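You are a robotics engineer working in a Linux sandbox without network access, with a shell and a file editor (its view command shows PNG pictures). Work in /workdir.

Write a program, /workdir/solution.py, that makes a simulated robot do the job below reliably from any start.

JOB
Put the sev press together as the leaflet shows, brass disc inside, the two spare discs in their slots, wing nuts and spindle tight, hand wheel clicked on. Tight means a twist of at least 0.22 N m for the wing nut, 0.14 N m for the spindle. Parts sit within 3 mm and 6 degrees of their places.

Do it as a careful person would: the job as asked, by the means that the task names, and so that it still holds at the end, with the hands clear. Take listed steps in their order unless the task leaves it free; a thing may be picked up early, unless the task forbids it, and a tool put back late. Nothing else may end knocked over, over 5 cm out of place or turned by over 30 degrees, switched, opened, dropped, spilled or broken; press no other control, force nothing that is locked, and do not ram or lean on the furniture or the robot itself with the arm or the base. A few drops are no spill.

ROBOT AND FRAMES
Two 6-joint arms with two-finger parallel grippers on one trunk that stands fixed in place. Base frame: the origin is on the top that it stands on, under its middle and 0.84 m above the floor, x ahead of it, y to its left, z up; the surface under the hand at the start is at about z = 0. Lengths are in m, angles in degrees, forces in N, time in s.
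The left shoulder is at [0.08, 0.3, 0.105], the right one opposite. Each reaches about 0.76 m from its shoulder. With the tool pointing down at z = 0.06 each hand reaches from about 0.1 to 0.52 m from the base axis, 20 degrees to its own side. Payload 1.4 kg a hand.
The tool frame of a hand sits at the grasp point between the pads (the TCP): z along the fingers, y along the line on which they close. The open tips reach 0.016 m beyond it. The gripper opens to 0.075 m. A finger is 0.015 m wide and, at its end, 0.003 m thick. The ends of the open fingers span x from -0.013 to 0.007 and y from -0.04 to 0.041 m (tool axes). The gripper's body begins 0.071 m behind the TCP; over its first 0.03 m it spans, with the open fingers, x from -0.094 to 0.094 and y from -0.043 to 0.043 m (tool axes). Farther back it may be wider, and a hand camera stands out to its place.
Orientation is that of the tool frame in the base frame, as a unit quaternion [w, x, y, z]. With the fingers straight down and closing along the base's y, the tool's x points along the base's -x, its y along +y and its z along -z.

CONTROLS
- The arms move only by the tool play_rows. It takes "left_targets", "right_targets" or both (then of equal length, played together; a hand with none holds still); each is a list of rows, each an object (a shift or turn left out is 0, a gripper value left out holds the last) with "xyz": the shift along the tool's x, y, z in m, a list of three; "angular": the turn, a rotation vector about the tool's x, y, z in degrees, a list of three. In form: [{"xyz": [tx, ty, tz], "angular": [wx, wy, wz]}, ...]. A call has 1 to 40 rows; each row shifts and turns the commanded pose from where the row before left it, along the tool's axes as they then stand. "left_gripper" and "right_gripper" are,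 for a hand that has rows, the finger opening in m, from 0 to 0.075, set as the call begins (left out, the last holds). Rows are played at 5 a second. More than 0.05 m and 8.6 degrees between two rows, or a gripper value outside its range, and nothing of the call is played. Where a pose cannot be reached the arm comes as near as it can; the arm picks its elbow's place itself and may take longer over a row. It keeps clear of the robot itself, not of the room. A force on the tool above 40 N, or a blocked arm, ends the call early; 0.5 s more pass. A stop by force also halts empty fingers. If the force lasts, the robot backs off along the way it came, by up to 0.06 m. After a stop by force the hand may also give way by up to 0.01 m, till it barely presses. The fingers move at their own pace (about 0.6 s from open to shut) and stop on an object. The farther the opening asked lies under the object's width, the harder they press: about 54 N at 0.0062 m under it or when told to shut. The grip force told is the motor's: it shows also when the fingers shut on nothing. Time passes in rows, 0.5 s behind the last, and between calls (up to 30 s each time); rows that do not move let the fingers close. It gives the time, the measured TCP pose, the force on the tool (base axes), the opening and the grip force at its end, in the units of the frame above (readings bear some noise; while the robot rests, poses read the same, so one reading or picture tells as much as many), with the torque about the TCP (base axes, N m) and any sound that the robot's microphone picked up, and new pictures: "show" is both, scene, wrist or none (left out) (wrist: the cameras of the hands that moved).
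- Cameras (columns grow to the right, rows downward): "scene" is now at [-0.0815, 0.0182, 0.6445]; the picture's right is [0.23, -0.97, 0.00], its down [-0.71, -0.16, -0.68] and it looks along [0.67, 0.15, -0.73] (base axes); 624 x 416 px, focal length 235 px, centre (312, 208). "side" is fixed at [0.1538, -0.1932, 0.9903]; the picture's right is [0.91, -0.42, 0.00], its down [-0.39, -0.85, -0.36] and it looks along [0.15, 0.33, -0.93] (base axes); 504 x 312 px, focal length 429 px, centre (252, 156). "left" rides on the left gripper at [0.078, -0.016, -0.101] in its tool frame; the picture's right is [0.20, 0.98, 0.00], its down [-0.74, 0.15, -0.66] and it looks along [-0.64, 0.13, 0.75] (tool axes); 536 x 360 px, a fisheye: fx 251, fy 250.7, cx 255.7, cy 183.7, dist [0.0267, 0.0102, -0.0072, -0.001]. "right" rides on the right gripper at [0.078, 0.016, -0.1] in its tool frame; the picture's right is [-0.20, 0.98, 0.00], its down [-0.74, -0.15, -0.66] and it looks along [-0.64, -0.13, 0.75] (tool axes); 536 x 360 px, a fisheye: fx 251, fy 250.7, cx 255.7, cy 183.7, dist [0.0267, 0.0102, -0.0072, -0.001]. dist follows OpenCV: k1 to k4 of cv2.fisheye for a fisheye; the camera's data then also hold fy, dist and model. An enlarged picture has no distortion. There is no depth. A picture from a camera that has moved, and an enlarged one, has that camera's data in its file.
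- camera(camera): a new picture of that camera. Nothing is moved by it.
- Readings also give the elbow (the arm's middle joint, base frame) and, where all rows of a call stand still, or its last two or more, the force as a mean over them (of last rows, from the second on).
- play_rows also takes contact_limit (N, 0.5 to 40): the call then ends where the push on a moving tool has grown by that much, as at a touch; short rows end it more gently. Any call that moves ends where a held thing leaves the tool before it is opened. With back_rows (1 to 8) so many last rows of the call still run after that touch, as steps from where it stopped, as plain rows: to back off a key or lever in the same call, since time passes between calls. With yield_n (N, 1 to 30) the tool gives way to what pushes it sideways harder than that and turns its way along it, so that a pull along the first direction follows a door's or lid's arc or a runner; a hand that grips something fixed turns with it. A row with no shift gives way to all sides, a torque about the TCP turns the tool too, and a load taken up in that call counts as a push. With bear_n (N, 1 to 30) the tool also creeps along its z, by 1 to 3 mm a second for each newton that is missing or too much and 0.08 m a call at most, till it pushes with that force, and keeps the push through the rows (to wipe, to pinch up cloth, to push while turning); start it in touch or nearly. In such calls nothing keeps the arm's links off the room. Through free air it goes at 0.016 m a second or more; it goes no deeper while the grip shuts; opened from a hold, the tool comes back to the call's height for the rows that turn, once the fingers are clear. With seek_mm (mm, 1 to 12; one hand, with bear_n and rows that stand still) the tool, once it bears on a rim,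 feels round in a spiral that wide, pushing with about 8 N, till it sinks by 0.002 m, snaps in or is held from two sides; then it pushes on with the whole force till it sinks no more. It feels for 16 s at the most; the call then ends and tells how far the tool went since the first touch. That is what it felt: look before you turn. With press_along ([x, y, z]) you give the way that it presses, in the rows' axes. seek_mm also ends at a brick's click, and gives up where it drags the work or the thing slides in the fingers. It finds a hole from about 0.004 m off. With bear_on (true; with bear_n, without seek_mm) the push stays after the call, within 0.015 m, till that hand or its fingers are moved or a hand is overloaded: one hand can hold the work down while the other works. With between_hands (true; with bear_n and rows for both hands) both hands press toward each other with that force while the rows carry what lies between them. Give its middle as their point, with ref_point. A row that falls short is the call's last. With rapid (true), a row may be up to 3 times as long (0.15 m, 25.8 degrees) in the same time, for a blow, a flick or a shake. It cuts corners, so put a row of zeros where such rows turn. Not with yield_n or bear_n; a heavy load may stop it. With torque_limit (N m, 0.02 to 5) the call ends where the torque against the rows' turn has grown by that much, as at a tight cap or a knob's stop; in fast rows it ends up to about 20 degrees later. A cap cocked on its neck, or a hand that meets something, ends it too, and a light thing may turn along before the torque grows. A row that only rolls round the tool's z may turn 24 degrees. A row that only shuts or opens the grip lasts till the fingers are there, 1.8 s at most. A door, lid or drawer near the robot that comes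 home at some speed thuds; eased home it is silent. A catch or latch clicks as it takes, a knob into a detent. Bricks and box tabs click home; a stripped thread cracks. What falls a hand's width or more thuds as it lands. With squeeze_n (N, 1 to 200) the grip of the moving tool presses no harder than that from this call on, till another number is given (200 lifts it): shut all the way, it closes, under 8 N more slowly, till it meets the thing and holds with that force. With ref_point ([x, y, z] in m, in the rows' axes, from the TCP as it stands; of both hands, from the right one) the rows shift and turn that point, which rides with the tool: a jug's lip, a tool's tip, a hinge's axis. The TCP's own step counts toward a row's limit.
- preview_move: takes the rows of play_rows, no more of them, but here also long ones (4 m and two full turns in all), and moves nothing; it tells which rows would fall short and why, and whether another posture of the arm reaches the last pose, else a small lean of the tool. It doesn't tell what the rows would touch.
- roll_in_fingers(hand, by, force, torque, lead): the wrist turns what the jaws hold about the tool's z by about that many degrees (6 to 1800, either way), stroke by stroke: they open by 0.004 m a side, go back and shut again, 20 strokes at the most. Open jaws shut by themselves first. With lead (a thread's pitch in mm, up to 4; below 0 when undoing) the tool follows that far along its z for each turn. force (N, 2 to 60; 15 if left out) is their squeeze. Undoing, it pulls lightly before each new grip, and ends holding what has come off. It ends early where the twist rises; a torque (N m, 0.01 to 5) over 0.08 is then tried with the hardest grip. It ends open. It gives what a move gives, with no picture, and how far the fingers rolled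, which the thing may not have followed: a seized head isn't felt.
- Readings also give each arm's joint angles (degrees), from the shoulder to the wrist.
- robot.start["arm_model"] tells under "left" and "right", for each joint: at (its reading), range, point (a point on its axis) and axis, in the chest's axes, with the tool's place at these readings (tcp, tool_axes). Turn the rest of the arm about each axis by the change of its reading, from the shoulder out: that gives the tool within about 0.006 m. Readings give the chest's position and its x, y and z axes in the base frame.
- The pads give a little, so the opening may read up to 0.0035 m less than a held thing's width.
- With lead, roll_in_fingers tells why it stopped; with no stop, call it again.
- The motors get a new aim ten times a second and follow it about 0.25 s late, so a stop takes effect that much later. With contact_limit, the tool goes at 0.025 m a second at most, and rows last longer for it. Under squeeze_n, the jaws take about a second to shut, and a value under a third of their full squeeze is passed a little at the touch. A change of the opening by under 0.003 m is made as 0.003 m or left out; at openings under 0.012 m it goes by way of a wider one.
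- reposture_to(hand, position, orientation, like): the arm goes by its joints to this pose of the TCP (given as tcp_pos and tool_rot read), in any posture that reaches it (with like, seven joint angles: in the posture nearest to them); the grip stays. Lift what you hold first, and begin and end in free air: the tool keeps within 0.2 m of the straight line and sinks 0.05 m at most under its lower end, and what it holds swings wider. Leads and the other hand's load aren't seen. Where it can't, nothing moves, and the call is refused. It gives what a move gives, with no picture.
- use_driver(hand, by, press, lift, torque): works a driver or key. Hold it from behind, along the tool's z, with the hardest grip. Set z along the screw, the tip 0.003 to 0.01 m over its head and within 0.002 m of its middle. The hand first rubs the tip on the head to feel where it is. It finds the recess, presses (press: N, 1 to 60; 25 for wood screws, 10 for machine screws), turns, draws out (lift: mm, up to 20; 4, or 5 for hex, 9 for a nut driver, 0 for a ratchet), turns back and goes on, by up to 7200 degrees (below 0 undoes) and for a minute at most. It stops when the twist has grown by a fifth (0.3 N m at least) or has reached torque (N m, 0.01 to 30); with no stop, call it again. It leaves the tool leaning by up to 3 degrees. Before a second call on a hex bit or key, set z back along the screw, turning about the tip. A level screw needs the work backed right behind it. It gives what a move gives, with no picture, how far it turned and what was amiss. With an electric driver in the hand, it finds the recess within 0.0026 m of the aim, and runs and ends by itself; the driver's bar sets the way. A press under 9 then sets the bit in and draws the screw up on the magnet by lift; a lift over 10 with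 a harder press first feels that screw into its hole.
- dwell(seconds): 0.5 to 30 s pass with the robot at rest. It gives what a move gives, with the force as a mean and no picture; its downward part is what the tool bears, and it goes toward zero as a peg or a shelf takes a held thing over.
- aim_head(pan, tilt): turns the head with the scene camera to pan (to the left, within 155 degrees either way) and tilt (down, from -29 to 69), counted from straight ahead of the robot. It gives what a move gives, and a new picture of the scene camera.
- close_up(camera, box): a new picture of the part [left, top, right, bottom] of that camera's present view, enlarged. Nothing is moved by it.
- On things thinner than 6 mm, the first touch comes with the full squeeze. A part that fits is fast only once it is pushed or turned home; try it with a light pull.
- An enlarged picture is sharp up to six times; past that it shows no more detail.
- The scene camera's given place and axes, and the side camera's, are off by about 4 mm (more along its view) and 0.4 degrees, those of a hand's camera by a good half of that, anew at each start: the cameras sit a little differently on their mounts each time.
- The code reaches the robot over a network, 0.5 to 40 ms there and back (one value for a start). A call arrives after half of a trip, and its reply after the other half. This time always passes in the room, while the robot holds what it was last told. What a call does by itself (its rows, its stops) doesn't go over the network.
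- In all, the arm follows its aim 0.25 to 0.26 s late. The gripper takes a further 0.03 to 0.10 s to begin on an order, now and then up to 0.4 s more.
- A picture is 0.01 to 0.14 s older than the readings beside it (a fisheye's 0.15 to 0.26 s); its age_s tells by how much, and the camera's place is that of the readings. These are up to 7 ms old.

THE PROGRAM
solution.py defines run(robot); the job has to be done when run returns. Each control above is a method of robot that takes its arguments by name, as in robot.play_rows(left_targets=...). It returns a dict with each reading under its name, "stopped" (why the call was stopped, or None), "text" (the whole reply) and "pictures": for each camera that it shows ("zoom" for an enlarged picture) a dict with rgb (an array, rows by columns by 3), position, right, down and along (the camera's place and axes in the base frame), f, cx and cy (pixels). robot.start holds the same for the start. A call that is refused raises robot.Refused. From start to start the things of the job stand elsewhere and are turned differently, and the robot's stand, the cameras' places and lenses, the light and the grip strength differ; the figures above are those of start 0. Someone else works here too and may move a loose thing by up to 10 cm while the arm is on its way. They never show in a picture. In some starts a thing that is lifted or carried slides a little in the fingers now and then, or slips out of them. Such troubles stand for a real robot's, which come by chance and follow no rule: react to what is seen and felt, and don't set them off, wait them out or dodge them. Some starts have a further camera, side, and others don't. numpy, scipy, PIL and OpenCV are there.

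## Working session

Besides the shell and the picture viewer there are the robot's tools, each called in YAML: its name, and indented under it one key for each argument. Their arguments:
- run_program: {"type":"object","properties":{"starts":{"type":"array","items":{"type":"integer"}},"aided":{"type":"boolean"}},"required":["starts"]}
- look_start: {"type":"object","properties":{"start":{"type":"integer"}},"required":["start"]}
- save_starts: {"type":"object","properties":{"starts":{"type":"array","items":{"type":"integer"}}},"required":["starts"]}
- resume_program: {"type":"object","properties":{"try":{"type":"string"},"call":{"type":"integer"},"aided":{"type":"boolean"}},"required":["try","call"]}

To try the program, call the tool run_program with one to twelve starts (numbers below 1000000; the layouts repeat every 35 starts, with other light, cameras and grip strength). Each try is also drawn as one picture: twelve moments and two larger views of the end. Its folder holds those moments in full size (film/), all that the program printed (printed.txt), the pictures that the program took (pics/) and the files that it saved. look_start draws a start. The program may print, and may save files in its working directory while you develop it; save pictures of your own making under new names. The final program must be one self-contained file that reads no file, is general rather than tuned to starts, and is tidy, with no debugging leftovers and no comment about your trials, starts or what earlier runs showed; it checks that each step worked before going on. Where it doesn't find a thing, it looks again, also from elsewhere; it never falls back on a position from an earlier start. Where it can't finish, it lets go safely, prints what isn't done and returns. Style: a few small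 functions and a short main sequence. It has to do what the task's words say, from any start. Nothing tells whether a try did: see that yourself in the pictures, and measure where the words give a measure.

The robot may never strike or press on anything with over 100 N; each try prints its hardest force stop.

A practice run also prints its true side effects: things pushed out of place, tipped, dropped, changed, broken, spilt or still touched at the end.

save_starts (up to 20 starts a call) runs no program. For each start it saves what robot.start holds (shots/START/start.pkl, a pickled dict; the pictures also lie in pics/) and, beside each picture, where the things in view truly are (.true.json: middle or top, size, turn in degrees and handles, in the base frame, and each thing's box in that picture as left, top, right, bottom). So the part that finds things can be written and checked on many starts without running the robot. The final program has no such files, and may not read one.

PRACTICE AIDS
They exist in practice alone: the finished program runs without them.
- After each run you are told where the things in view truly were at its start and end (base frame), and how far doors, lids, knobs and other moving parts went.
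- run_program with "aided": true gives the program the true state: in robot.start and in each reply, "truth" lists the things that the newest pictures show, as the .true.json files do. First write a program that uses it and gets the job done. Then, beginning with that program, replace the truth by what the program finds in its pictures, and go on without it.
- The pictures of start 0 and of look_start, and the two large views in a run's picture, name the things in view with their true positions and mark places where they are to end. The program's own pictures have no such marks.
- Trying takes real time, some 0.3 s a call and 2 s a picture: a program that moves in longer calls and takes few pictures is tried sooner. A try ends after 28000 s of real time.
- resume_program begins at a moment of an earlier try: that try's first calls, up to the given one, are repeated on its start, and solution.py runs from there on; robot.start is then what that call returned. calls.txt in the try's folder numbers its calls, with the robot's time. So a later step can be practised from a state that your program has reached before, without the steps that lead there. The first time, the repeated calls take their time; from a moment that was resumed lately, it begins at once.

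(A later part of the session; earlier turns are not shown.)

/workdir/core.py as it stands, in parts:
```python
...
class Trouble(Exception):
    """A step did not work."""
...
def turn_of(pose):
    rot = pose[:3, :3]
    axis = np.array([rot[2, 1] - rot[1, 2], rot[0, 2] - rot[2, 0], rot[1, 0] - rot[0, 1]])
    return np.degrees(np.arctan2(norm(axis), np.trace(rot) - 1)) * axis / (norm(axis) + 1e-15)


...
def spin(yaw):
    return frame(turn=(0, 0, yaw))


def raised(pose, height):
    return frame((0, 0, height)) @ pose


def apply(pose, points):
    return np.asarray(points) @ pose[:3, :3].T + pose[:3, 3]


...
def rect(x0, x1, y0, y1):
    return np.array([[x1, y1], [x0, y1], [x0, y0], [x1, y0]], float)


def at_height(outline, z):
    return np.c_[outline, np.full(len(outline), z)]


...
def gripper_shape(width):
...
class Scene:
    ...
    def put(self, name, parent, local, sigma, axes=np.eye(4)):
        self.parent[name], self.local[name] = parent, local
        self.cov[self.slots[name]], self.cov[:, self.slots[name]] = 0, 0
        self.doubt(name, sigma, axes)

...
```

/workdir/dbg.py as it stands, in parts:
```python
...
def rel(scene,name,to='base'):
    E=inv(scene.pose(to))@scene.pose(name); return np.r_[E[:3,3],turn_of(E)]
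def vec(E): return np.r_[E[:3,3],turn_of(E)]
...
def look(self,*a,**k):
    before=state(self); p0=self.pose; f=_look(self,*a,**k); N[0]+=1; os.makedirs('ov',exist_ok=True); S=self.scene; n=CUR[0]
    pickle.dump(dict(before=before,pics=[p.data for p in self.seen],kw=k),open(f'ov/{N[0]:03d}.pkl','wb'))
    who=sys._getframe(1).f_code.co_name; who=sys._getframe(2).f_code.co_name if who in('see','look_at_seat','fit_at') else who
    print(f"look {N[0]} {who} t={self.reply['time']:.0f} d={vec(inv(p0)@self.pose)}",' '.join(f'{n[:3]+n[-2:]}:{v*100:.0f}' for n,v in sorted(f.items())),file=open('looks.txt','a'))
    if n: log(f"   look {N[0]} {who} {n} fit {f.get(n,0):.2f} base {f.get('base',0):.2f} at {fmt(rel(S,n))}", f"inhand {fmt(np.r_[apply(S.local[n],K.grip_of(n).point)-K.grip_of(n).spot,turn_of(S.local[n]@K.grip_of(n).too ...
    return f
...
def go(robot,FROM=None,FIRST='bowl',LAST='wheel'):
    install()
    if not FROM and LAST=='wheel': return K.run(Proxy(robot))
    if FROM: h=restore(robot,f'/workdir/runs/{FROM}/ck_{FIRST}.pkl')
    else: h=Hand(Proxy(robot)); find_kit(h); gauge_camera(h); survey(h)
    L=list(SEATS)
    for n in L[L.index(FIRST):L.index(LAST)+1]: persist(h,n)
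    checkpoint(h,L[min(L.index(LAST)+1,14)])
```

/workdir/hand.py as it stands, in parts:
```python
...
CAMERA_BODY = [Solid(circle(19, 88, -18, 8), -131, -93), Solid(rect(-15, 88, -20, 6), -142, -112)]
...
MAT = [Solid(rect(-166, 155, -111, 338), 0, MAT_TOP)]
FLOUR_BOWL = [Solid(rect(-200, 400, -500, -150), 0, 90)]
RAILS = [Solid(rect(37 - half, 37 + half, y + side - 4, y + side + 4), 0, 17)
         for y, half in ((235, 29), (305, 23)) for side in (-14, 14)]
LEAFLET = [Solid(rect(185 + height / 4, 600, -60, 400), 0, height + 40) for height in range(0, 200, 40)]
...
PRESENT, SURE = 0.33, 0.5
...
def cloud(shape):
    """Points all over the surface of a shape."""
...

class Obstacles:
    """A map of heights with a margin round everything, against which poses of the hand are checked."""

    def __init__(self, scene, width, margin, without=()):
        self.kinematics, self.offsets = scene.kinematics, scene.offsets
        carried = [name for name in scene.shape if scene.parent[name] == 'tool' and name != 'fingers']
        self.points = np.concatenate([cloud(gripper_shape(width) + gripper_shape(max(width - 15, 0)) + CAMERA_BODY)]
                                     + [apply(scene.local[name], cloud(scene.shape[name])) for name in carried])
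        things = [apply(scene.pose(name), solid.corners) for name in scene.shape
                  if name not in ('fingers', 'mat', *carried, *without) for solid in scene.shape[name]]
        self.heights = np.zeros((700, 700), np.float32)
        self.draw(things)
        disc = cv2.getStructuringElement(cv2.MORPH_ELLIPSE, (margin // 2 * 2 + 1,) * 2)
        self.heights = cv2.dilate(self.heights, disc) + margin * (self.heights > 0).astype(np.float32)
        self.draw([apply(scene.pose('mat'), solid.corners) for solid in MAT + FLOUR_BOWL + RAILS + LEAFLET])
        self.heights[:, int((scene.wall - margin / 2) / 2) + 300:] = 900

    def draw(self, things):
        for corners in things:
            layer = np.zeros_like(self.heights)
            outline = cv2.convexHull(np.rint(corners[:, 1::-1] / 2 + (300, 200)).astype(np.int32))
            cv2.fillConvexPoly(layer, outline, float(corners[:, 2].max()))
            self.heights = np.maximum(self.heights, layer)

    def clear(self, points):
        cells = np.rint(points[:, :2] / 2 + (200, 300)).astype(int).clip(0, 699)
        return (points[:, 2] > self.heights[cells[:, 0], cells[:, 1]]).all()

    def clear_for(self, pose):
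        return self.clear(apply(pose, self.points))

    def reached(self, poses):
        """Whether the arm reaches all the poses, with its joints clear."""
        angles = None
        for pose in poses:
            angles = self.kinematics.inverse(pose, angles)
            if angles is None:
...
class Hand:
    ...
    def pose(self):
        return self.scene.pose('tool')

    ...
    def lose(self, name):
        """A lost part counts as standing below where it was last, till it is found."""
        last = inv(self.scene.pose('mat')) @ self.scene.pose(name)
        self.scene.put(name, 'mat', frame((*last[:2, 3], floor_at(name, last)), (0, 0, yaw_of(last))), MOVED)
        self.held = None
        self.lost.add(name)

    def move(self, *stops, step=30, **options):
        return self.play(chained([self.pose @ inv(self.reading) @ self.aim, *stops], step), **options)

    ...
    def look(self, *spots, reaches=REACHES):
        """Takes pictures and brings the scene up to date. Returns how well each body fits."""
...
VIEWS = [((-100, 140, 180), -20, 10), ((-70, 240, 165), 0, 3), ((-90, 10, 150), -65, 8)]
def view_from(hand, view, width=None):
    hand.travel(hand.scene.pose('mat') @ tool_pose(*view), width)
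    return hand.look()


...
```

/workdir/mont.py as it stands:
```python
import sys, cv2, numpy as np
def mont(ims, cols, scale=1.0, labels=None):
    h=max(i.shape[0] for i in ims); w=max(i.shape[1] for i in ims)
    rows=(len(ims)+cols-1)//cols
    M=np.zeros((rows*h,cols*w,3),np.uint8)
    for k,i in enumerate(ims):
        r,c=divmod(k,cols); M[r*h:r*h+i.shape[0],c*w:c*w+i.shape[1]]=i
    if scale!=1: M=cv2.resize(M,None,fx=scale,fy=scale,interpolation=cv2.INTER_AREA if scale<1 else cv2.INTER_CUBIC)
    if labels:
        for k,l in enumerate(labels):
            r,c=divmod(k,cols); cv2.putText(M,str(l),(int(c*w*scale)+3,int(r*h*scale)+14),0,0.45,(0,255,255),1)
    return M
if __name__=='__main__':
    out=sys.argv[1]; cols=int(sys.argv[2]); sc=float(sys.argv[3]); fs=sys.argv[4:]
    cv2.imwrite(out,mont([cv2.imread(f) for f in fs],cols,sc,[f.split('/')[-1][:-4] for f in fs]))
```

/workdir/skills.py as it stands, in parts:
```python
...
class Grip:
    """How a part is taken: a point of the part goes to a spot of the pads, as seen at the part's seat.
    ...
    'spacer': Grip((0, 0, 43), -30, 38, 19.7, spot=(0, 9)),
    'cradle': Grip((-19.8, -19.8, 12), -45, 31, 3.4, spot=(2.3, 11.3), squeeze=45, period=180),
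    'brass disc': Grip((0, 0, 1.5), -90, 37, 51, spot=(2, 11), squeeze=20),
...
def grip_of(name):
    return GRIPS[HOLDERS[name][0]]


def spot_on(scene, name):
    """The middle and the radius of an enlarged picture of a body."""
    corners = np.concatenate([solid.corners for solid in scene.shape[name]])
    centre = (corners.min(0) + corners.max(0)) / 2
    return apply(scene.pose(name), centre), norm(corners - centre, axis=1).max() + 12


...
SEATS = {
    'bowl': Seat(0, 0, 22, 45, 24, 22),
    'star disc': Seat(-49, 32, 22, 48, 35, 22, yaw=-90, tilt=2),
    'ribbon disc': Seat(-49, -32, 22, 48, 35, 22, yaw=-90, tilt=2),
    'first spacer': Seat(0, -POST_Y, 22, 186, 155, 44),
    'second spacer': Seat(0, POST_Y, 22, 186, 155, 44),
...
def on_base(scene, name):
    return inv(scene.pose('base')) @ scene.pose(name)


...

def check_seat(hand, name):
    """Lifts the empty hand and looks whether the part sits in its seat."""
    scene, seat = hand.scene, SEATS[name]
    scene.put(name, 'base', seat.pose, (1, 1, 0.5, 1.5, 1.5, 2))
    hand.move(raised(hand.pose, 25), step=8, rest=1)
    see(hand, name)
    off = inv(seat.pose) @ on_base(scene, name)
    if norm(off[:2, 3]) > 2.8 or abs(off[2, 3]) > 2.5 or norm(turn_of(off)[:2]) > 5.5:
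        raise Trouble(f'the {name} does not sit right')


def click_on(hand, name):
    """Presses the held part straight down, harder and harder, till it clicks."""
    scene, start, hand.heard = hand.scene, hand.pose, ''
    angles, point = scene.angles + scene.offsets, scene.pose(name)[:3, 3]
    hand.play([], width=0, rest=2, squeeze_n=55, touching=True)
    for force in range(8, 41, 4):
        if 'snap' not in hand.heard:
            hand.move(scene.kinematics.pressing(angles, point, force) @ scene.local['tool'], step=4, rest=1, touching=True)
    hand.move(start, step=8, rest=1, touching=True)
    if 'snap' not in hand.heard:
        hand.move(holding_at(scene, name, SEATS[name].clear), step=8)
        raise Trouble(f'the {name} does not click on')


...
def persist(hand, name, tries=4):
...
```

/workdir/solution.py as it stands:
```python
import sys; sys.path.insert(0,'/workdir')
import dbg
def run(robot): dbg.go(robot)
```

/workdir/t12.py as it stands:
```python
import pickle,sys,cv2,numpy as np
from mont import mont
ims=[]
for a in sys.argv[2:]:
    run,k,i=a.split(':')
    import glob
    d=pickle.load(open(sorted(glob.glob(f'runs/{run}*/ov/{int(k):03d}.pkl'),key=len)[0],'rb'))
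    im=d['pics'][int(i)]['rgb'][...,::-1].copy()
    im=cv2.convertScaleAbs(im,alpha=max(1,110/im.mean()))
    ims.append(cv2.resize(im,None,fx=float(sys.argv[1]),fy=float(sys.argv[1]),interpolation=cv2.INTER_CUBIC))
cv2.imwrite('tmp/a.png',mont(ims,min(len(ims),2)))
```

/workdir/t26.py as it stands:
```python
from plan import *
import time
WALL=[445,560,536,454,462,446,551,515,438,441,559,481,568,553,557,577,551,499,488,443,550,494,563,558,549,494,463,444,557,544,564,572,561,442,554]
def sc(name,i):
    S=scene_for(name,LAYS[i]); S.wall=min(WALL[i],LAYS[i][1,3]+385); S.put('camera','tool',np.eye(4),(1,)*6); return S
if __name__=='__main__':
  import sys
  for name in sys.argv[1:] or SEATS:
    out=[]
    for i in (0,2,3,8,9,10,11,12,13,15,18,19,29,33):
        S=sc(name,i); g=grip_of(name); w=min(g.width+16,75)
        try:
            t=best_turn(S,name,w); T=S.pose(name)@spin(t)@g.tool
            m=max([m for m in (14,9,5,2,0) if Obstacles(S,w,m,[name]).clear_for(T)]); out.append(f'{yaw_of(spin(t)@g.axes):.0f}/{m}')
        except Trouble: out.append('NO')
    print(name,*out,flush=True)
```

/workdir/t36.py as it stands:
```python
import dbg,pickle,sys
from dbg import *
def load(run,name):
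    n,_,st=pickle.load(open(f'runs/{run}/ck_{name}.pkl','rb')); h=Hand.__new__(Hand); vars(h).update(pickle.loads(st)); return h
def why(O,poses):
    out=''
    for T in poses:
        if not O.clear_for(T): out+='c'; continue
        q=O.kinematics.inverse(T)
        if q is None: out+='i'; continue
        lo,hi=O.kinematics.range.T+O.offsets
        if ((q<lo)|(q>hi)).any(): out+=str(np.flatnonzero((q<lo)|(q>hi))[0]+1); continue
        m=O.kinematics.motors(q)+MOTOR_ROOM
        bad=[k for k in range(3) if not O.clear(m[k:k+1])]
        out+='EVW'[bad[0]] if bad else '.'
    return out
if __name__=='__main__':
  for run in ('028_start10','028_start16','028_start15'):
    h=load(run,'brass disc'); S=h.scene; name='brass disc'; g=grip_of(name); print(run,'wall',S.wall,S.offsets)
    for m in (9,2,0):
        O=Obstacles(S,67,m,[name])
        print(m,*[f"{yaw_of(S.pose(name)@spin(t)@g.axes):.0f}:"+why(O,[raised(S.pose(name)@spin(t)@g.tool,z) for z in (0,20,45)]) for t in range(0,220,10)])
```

```bash
cd /workdir && python3 - <<'E'
s=open('hand.py').read()
s=s.replace("for y, half in ((235, 29), (305, 23))","for y, half in ((235, 29), (305, 20))")
open('hand.py','w').write(s)
s=open('skills.py').read()
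a=s.index("def check_seat"); b=s.index("def click_on")
s=s[:a]+'''def seated(hand, name):
    """Looks whether the part sits in its seat."""
    scene, seat = hand.scene, SEATS[name]
    scene.put(name, 'base', seat.pose, (1, 1, 0.5, 1.5, 1.5, 2))
    fit = hand.look(spot_on(scene, name)).get(name, 0)
    off = inv(seat.pose) @ on_base(scene, name)
    return fit > PRESENT and norm(off[:2, 3]) < 2.8 and abs(off[2, 3]) < 2.5 and norm(turn_of(off)[:2]) < 5.5


def check_seat(hand, name):
    """Lifts the empty hand and looks at the part in its seat, in doubt also from other sides."""
    hand.move(raised(hand.pose, 25), step=8, rest=1)
    for view in (None, *VIEWS):
        if view:
            view_from(hand, view)
        if seated(hand, name):
            return
    hand.lose(name)
    raise Trouble(f'the {name} does not sit right')


'''+s[b:]
s=s.replace("'cradle': Grip((-19.8, -19.8, 12)","'cradle': Grip((-19.8, -19.8, 11.2)")
open('skills.py','w').write(s)
s=open('dbg.py').read()
s=s.replace("    for n in L[L.index(FIRST):L.index(LAST)+1]: persist(h,n)\n","    try:\n        for n in L[L.index(FIRST):L.index(LAST)+1]: persist(h,n)\n    except Trouble as t: return print('FAILED',n,t)\n")
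s=s.replace("in('see','look_at_seat','fit_at')","in('see','look_at_seat','fit_at','seated')")
open('dbg.py','w').write(s)
E
python3 t36.py | cut -c1-220 | head -4; grep -h "DONE" runs/028_start{6,8,11,13,15}/trace.txt | sort -s -k2,2 | cut -c1-90 | awk '{print}' | sed -E 's/ #[0-9]+ t[0-9]+//' | paste - - - - - | sed 's/DONE //g' | cut -c1-300
```

```text
028_start10 wall 553.6238317679257 [-0.05  0.4   0.29  3.05  0.75 -5.79]
9 -96:ccc -86:ccc -76:ccc -66:ccc -56:ccc -46:ccc -36:ccc -26:ccc -16:ccc -6:ccc 4:cWW 14:ccc 24:ccc 34:ccc 44:ccc 54:cc. 64:c.. 74:c.. 84:c.. 94:c.. 104:c.. 114:c..
2 -96:ccc -86:ccc -76:ccc -66:ccc -56:ccc -46:ccc -36:ccc -26:ccc -16:ccc -6:cWW 4:cWW 14:c.. 24:ccc 34:ccc 44:cc. 54:cc. 64:c.. 74:c.. 84:c.. 94:c.. 104:c.. 114:c..
0 -96:ccc -86:ccc -76:ccc -66:ccc -56:ccc -46:ccc -36:ccc -26:ccc -16:ccc -6:cWW 4:cWW 14:c.. 24:ccc 34:ccc 44:cc. 54:cc. 64:c.. 74:c.. 84:c.. 94:c.. 104:c.. 114:c..
barrel [1.3 -0.3 84.2 -0.1 -0.1 0.1] 0.90	barrel [0.3 0.3 84.1 -0.2 -0.2 0.4] 0.92	barrel [1.0 -0.2 84.3 -0.1 -0.1 -0.2] 0.88	barrel [-0.0 -0.3 84.3 -0.0 -0.2 0.3] 0.91	barrel [1.0 -0.0 84.4 -0.1 -0.1 -0.3] 0.90
bowl [1.9 0.1 21.6 -0.3 -0.1 -0.1] 0.87	bowl [1.8 0.3 21.6 -0.2 -0.1 -0.0] 0.85	bowl [1.0 0.6 21.6 -0.3 -0.1 -0.4] 0.85	bowl [1.0 0.5 21.5 -0.2 -0.1 -0.3] 0.87	bowl [0.1 -0.0 21.6 -0.2 -0.1 0.7] 0.88
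brass disc [0.4 0.1 77.6 0.0 -0.3 -0.1] 0.96	brass disc [0.0 -0.0 77.6 -0.0 -0.2 -0.1] 0.69	brass disc [-0.1 0.0 77.6 0.1 -0.4 0.0] 0.87	brass disc [-0.1 0.1 77.6 0.2 0.0 -0.0] 0.48	brass disc [-0.1 -0.3 77.7 -0.2 -0.1 -0.0] 0.82
bridge [0.6 -1.2 154.7 -0.1 -0.4 -0.2] 0.75	bridge [0.9 -0.1 154.9 0.1 -0.3 0.1] 0.79	bridge [0.9 0.3 154.8 -0.0 -0.4 -0.1] 0.79	bridge [0.7 -0.5 154.9 0.1 -0.1 0.4] 0.82	bridge [0.9 0.4 154.8 0.0 -0.1 -0.0] 0.83
cradle [0.7 -0.1 71.8 -0.0 0.1 0.1] 0.81	cradle [0.3 0.1 71.8 -0.1 0.1 0.3] 0.81	cradle [0.6 -0.1 71.8 0.1 0.1 -0.4] 0.80	cradle [1.0 0.3 71.7 -0.0 0.2 -0.0] 0.85	cradle [0.6 -0.4 71.8 -0.1 0.2 -0.0] 0.85
first spacer [-0.6 -62.1 21.9 -0.2 -0.4 -0.0] 0.81	first nut [-0.0 62.0 163.3 -0.1 -0.1 -28.1] 0.69	first spacer [-0.4 -62.1 22.0 -0.2 -0.4 -0.1] 0.86	first nut [-0.1 62.2 162.7 -0.3 -0.2 -25.0] 0.72	first spacer [-0.9 -62.1 22.0 -0.3 -0.5 -0.2] 0.81
first nut [0.0 62.1 163.0 -0.1 -0.0 -22.5] 0.72	first spacer [-1.3 -61.3 22.0 -0.4 -0.5 -0.2] 0.88	first nut [0.0 62.0 163.3 -0.1 0.1 -26.6] 0.70	first spacer [-1.0 -62.4 22.1 -0.2 -0.3 -0.2] 0.90	first nut [0.0 62.0 163.3 -0.1 0.1 -25.8] 0.72
piston [-0.0 0.3 80.5 -0.7 -0.1 -0.0] 0.94	piston [-0.0 0.2 80.5 -0.4 -0.1 -0.0] 0.95	piston [0.1 0.3 80.6 -0.6 0.1 -0.0] 0.86	piston [0.0 0.3 80.5 -0.6 -0.0 0.0] 0.94	piston [-0.1 -0.1 80.6 0.1 -0.4 -0.0] 0.97
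ribbon disc [-49.4 -30.9 22.0 -1.2 -0.5 -89.0] 0.74	ribbon disc [-49.3 -30.9 21.9 -1.6 0.1 -89.0] 0.70	ribbon disc [-49.5 -31.2 22.1 -1.2 -0.1 -89.6] 0.69	ribbon disc [-49.2 -32.4 22.3 0.3 0.4 -90.5] 0.89	ribbon disc [-49.4 -31.1 22.0 -1.6 0.3 -88.9] 0.70
ring [-1.5 0.2 79.8 0.7 1.4 0.0] 0.56	ring [-0.3 0.4 80.4 1.9 -3.3 0.2] 0.65	ring [-1.7 0.2 80.0 0.9 1.2 -0.2] 0.52	ring [-1.4 0.6 79.9 0.7 0.8 0.4] 0.51	ring [-0.6 0.2 81.0 -0.0 -0.0 0.0] 0.86
second spacer [0.3 61.6 21.5 -0.2 -0.7 -0.3] 0.77	second nut [-0.1 -61.8 163.4 -0.2 -0.0 -40.4] 0.69	second spacer [-0.2 61.9 21.6 -0.2 -0.7 0.2] 0.80	second nut [0.0 -62.0 163.2 -0.1 -0.1 -41.8] 0.76	second spacer [0.6 62.2 21.5 -0.2 -0.7 -0.8] 0.79
second nut [0.0 -62.0 163.3 -0.1 0.0 -42.5] 0.75	second spacer [-0.6 61.4 21.6 -0.2 -0.7 0.0] 0.85	second nut [0.0 -62.0 163.5 -0.1 0.0 -36.9] 0.72	second spacer [-0.6 62.5 21.7 -0.2 -0.7 0.1] 0.85	second nut [0.0 -61.9 163.3 -0.1 0.0 -42.4] 0.74
spindle [0.0 -0.1 143.7 0.2 0.1 -2.3] 0.70	spindle [0.0 -0.0 143.6 0.1 0.2 -6.0] 0.72	spindle [-0.0 0.1 143.7 -0.3 0.1 -5.3] 0.73	spindle [-0.0 -0.0 143.8 0.1 0.0 -3.5] 0.71	spindle [-0.1 0.1 144.0 -0.4 0.0 1.9] 0.71
star disc [-49.5 33.2 22.0 -2.0 -0.0 -90.2] 0.40	star disc [-49.6 31.8 22.3 -0.6 0.7 -89.8] 0.70	star disc [-49.7 33.1 22.2 -2.0 0.2 -89.7] 0.71	star disc [-49.3 33.2 22.0 -1.8 -0.1 -88.9] 0.77	star disc [-50.0 33.1 22.2 -2.4 0.9 -89.4] 0.68
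wheel [0.2 -0.5 191.0 -0.3 -0.3 -0.1] 0.63	wheel [0.2 0.0 191.1 -0.1 -0.2 0.1] 0.68	wheel [0.3 0.3 191.0 0.0 -0.1 0.4] 0.66	wheel [0.1 0.0 191.3 -0.0 -0.2 -0.1] 0.71	wheel [0.2 0.6 191.3 -0.0 -0.1 0.0] 0.67
```

```bash
cd /workdir && cat > t37.py <<'E'
from t36 import *
h=load('028_start10','brass disc'); S=h.scene; name='brass disc'; g=grip_of(name)
O=Obstacles(S,67,0,[name]); print(rel(S,name,'mat'),vec(S.pose('mat')))
for t in (170,180):
    P=apply(S.pose(name)@spin(t)@g.tool,O.points); c=np.rint(P[:,:2]/2+(200,300)).astype(int); bad=P[:,2]<=O.heights[c[:,0],c[:,1]]
    print(t,bad.sum(),apply(inv(S.pose('mat')),P[bad])[:6],O.heights[c[:,0],c[:,1]][bad][:6])
E
python3 t37.py; python3 t12.py 1.3 028_start10:49:0 028_start6:49:0
```

```text
[ 36.74 304.83  16.06   0.03  -0.04  -0.  ] [331.65 182.22   0.83  -0.27   0.53  -5.92]
170 16 [[  3.39 308.56  11.56]
 [  0.92 308.99  11.56]
 [  0.92 308.99  11.56]
 [  3.39 308.56  11.56]
 [ 71.83 296.49  11.6 ]
 [ 69.37 296.92  11.59]] [10.89 10.89 10.89 10.89 10.89 10.89]
180 16 [[  3.25 302.71  11.55]
 [  0.75 302.71  11.55]
 [  0.75 302.71  11.55]
 [  3.25 302.71  11.55]
 [ 72.75 302.71  11.6 ]
 [ 70.25 302.71  11.6 ]] [10.89 10.89 10.89 10.89 10.89 10.89]
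```

View /workdir/tmp/a.png

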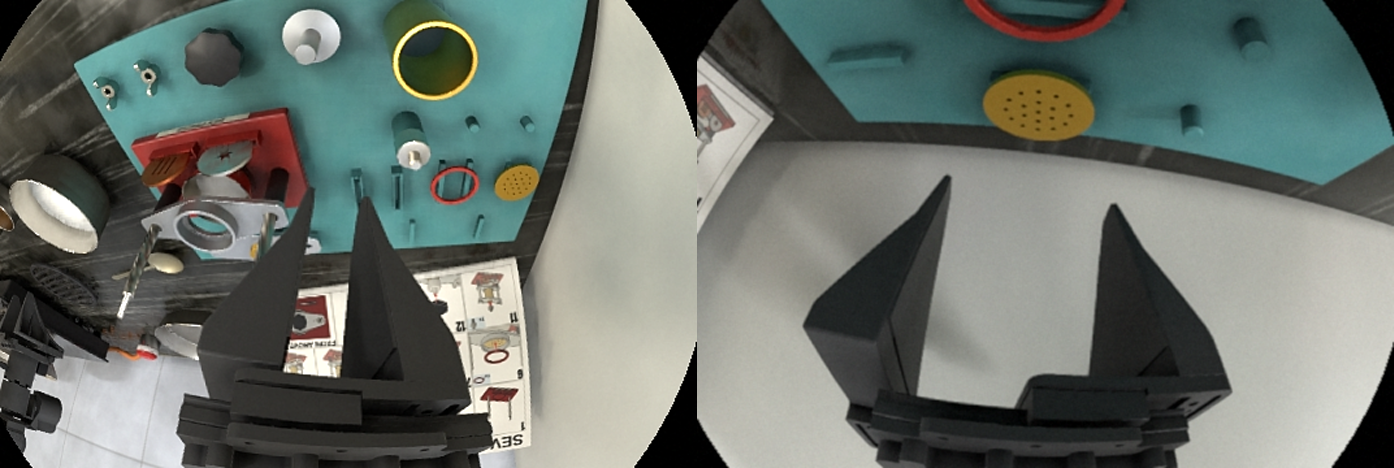

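```bash
cd /workdir && python3 - <<'E'
s=open('hand.py').read()
a=s.index("class Obstacles"); b=s.index("    def clear_for")
s=s[:a]+'''class Obstacles:
    """A map of heights over the mat, with a margin round everything, against which poses of the hand are checked."""

    def __init__(self, scene, width, margin, without=()):
        self.kinematics, self.offsets, self.to_mat = scene.kinematics, scene.offsets, inv(scene.pose('mat'))
        carried = [name for name in scene.shape if scene.parent[name] == 'tool' and name != 'fingers']
        self.points = np.concatenate([cloud(gripper_shape(width) + gripper_shape(max(width - 15, 0)) + CAMERA_BODY)]
                                     + [apply(scene.local[name], cloud(scene.shape[name])) for name in carried])
        self.heights = np.zeros((700, 700), np.float32)
        self.draw(apply(self.to_mat @ scene.pose(name), solid.corners) for name in scene.shape
                  if name not in ('fingers', 'mat', *carried, *without) for solid in scene.shape[name])
        disc = cv2.getStructuringElement(cv2.MORPH_ELLIPSE, (margin // 2 * 2 + 1,) * 2)
        self.heights = cv2.dilate(self.heights, disc) + margin * (self.heights > 0).astype(np.float32)
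        self.draw(solid.corners for solid in MAT + FLOUR_BOWL + RAILS + LEAFLET)
        self.draw([apply(self.to_mat, at_height(rect(-500, 1500, scene.wall - margin / 2, 1500), 900))])

    def draw(self, things):
        for corners in things:
            layer = np.zeros_like(self.heights)
            outline = cv2.convexHull(np.rint(corners[:, 1::-1] / 2 + 300).astype(np.int32))
            cv2.fillConvexPoly(layer, outline, float(corners[:, 2].max()))
            self.heights = np.maximum(self.heights, layer)

    def clear(self, points):
        points = apply(self.to_mat, points)
        cells = np.rint(points[:, :2] / 2 + 300).astype(int).clip(0, 699)
        return (points[:, 2] > self.heights[cells[:, 0], cells[:, 1]]).all()

'''+s[b:]
open('hand.py','w').write(s)
E
python3 t36.py | cut -c1-220 | head -4; python3 t26.py; sed -i "s/dbg.go(robot.*/dbg.go(robot,None,'bowl','bridge')/" solution.py; rm -rf runs/00* runs/01[0-4]*; du -sh runs
```

```text
028_start10 wall 553.6238317679257 [-0.05  0.4   0.29  3.05  0.75 -5.79]
9 -96:ccc -86:ccc -76:ccc -66:ccc -56:ccc -46:ccc -36:ccc -26:ccc -16:ccc -6:ccc 4:ccc 14:ccc 24:ccc 34:ccc 44:ccc 54:ccc 64:... 74:... 84:... 94:... 104:... 114:c..
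2 -96:ccc -86:ccc -76:ccc -66:ccc -56:ccc -46:ccc -36:ccc -26:ccc -16:ccc -6:ccc 4:WWW 14:ccc 24:ccc 34:ccc 44:ccc 54:cc. 64:... 74:... 84:... 94:... 104:... 114:c..
0 -96:ccc -86:ccc -76:ccc -66:ccc -56:ccc -46:ccc -36:ccc -26:ccc -16:ccc -6:ccc 4:WWW 14:ccc 24:ccc 34:ccc 44:ccc 54:cc. 64:... 74:... 84:... 94:... 104:... 114:c..
bowl 35/14 35/14 35/14 35/14 35/14 35/14 35/14 35/14 35/14 35/14 35/14 35/14 35/14 35/14
star disc 0/14 0/14 0/14 0/14 0/14 0/14 0/14 0/14 0/14 0/14 0/14 0/14 0/14 0/14
ribbon disc 0/14 0/14 0/14 0/14 0/14 0/14 0/14 0/14 0/14 0/14 0/14 0/14 0/14 0/14
first spacer -0/14 -10/14 -0/14 -0/14 -0/14 10/14 -0/14 -0/14 -0/14 -0/14 -0/14 -0/14 -0/14 -0/14
second spacer 20/14 20/14 -0/14 80/14 -0/14 70/14 70/14 20/14 20/14 20/14 70/14 -0/14 70/14 20/14
cradle -45/14 -45/14 -45/14 -45/14 -45/14 -45/14 -45/14 -45/14 -45/14 -45/14 -45/14 -45/14 -45/14 -45/14
brass disc 80/14 80/14 80/14 90/14 80/14 80/14 80/14 80/14 80/14 80/14 90/14 80/14 80/14 80/14
ring 90/14 90/14 -90/14 90/14 -90/14 90/14 90/14 90/14 90/14 90/14 90/14 -90/14 90/14 90/14
barrel -0/14 -20/14 -0/14 10/14 -0/14 10/14 20/14 -0/14 -10/14 -0/14 -30/14 -0/14 -0/14 -0/14
piston 10/14 10/14 20/14 50/14 30/14 40/14 -0/14 30/14 30/14 30/14 10/14 30/14 20/14 30/14
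bridge -62/14 -62/14 -62/14 -62/14 -62/14 -62/14 -62/14 -62/14 -62/14 -62/14 -62/14 -62/14 -62/14 -62/14
first nut 0/14 0/14 0/14 0/14 0/14 0/14 0/14 0/14 0/14 0/14 0/14 0/14 0/14 0/14
second nut 0/14 0/14 0/14 0/14 0/14 0/14 0/14 0/14 0/14 0/14 0/14 0/14 0/14 0/14
spindle -10/14 -10/14 -10/14 -10/14 -10/14 20/14 -10/14 -10/14 -10/14 -10/14 -10/14 -10/14 -10/14 -10/14
wheel 10/14 10/14 10/14 55/14 10/14 10/14 10/14 10/14 10/14 10/14 10/14 10/14 10/14 10/14
4.9G	runs
```

```bash
cd /workdir && sed -i "s/(305, 20))/(305, 23))/" hand.py && python3 t36.py | cut -c1-220 | awk 'NR%4==2' && python3 t26.py "brass disc" ring; cat solution.py
```

```text
9 -96:ccc -86:ccc -76:ccc -66:ccc -56:ccc -46:ccc -36:ccc -26:ccc -16:ccc -6:ccc 4:ccc 14:ccc 24:ccc 34:ccc 44:ccc 54:ccc 64:c.. 74:... 84:... 94:... 104:c.. 114:c..
9 -89:ccc -79:ccc -69:ccc -59:ccc -49:ccc -39:ccc -29:ccc -19:ccc -9:ccc 1:ccc 11:ccc 21:ccc 31:ccc 41:ccc 51:ccc 61:ccc 71:c.. 81:... 91:... 101:... 111:c.. 121:ccc
9 -90:ccc -80:ccc -70:ccc -60:ccc -50:ccc -40:ccc -30:ccc -20:ccc -10:ccc 0:ccc 10:ccc 20:ccc 30:ccc 40:ccc 50:ccc 60:ccc 70:ccc 80:... 90:... 100:... 110:ccc 120:ccc
brass disc 80/14 80/14 80/14 90/14 80/14 80/14 80/14 80/14 80/14 80/14 90/14 80/14 80/14 80/14
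ring 90/14 90/14 -90/14 90/14 -90/14 90/14 90/14 90/14 90/14 90/14 90/14 -90/14 90/14 90/14
import sys; sys.path.insert(0,'/workdir')
import dbg
def run(robot): dbg.go(robot,None,'bowl','bridge')
```

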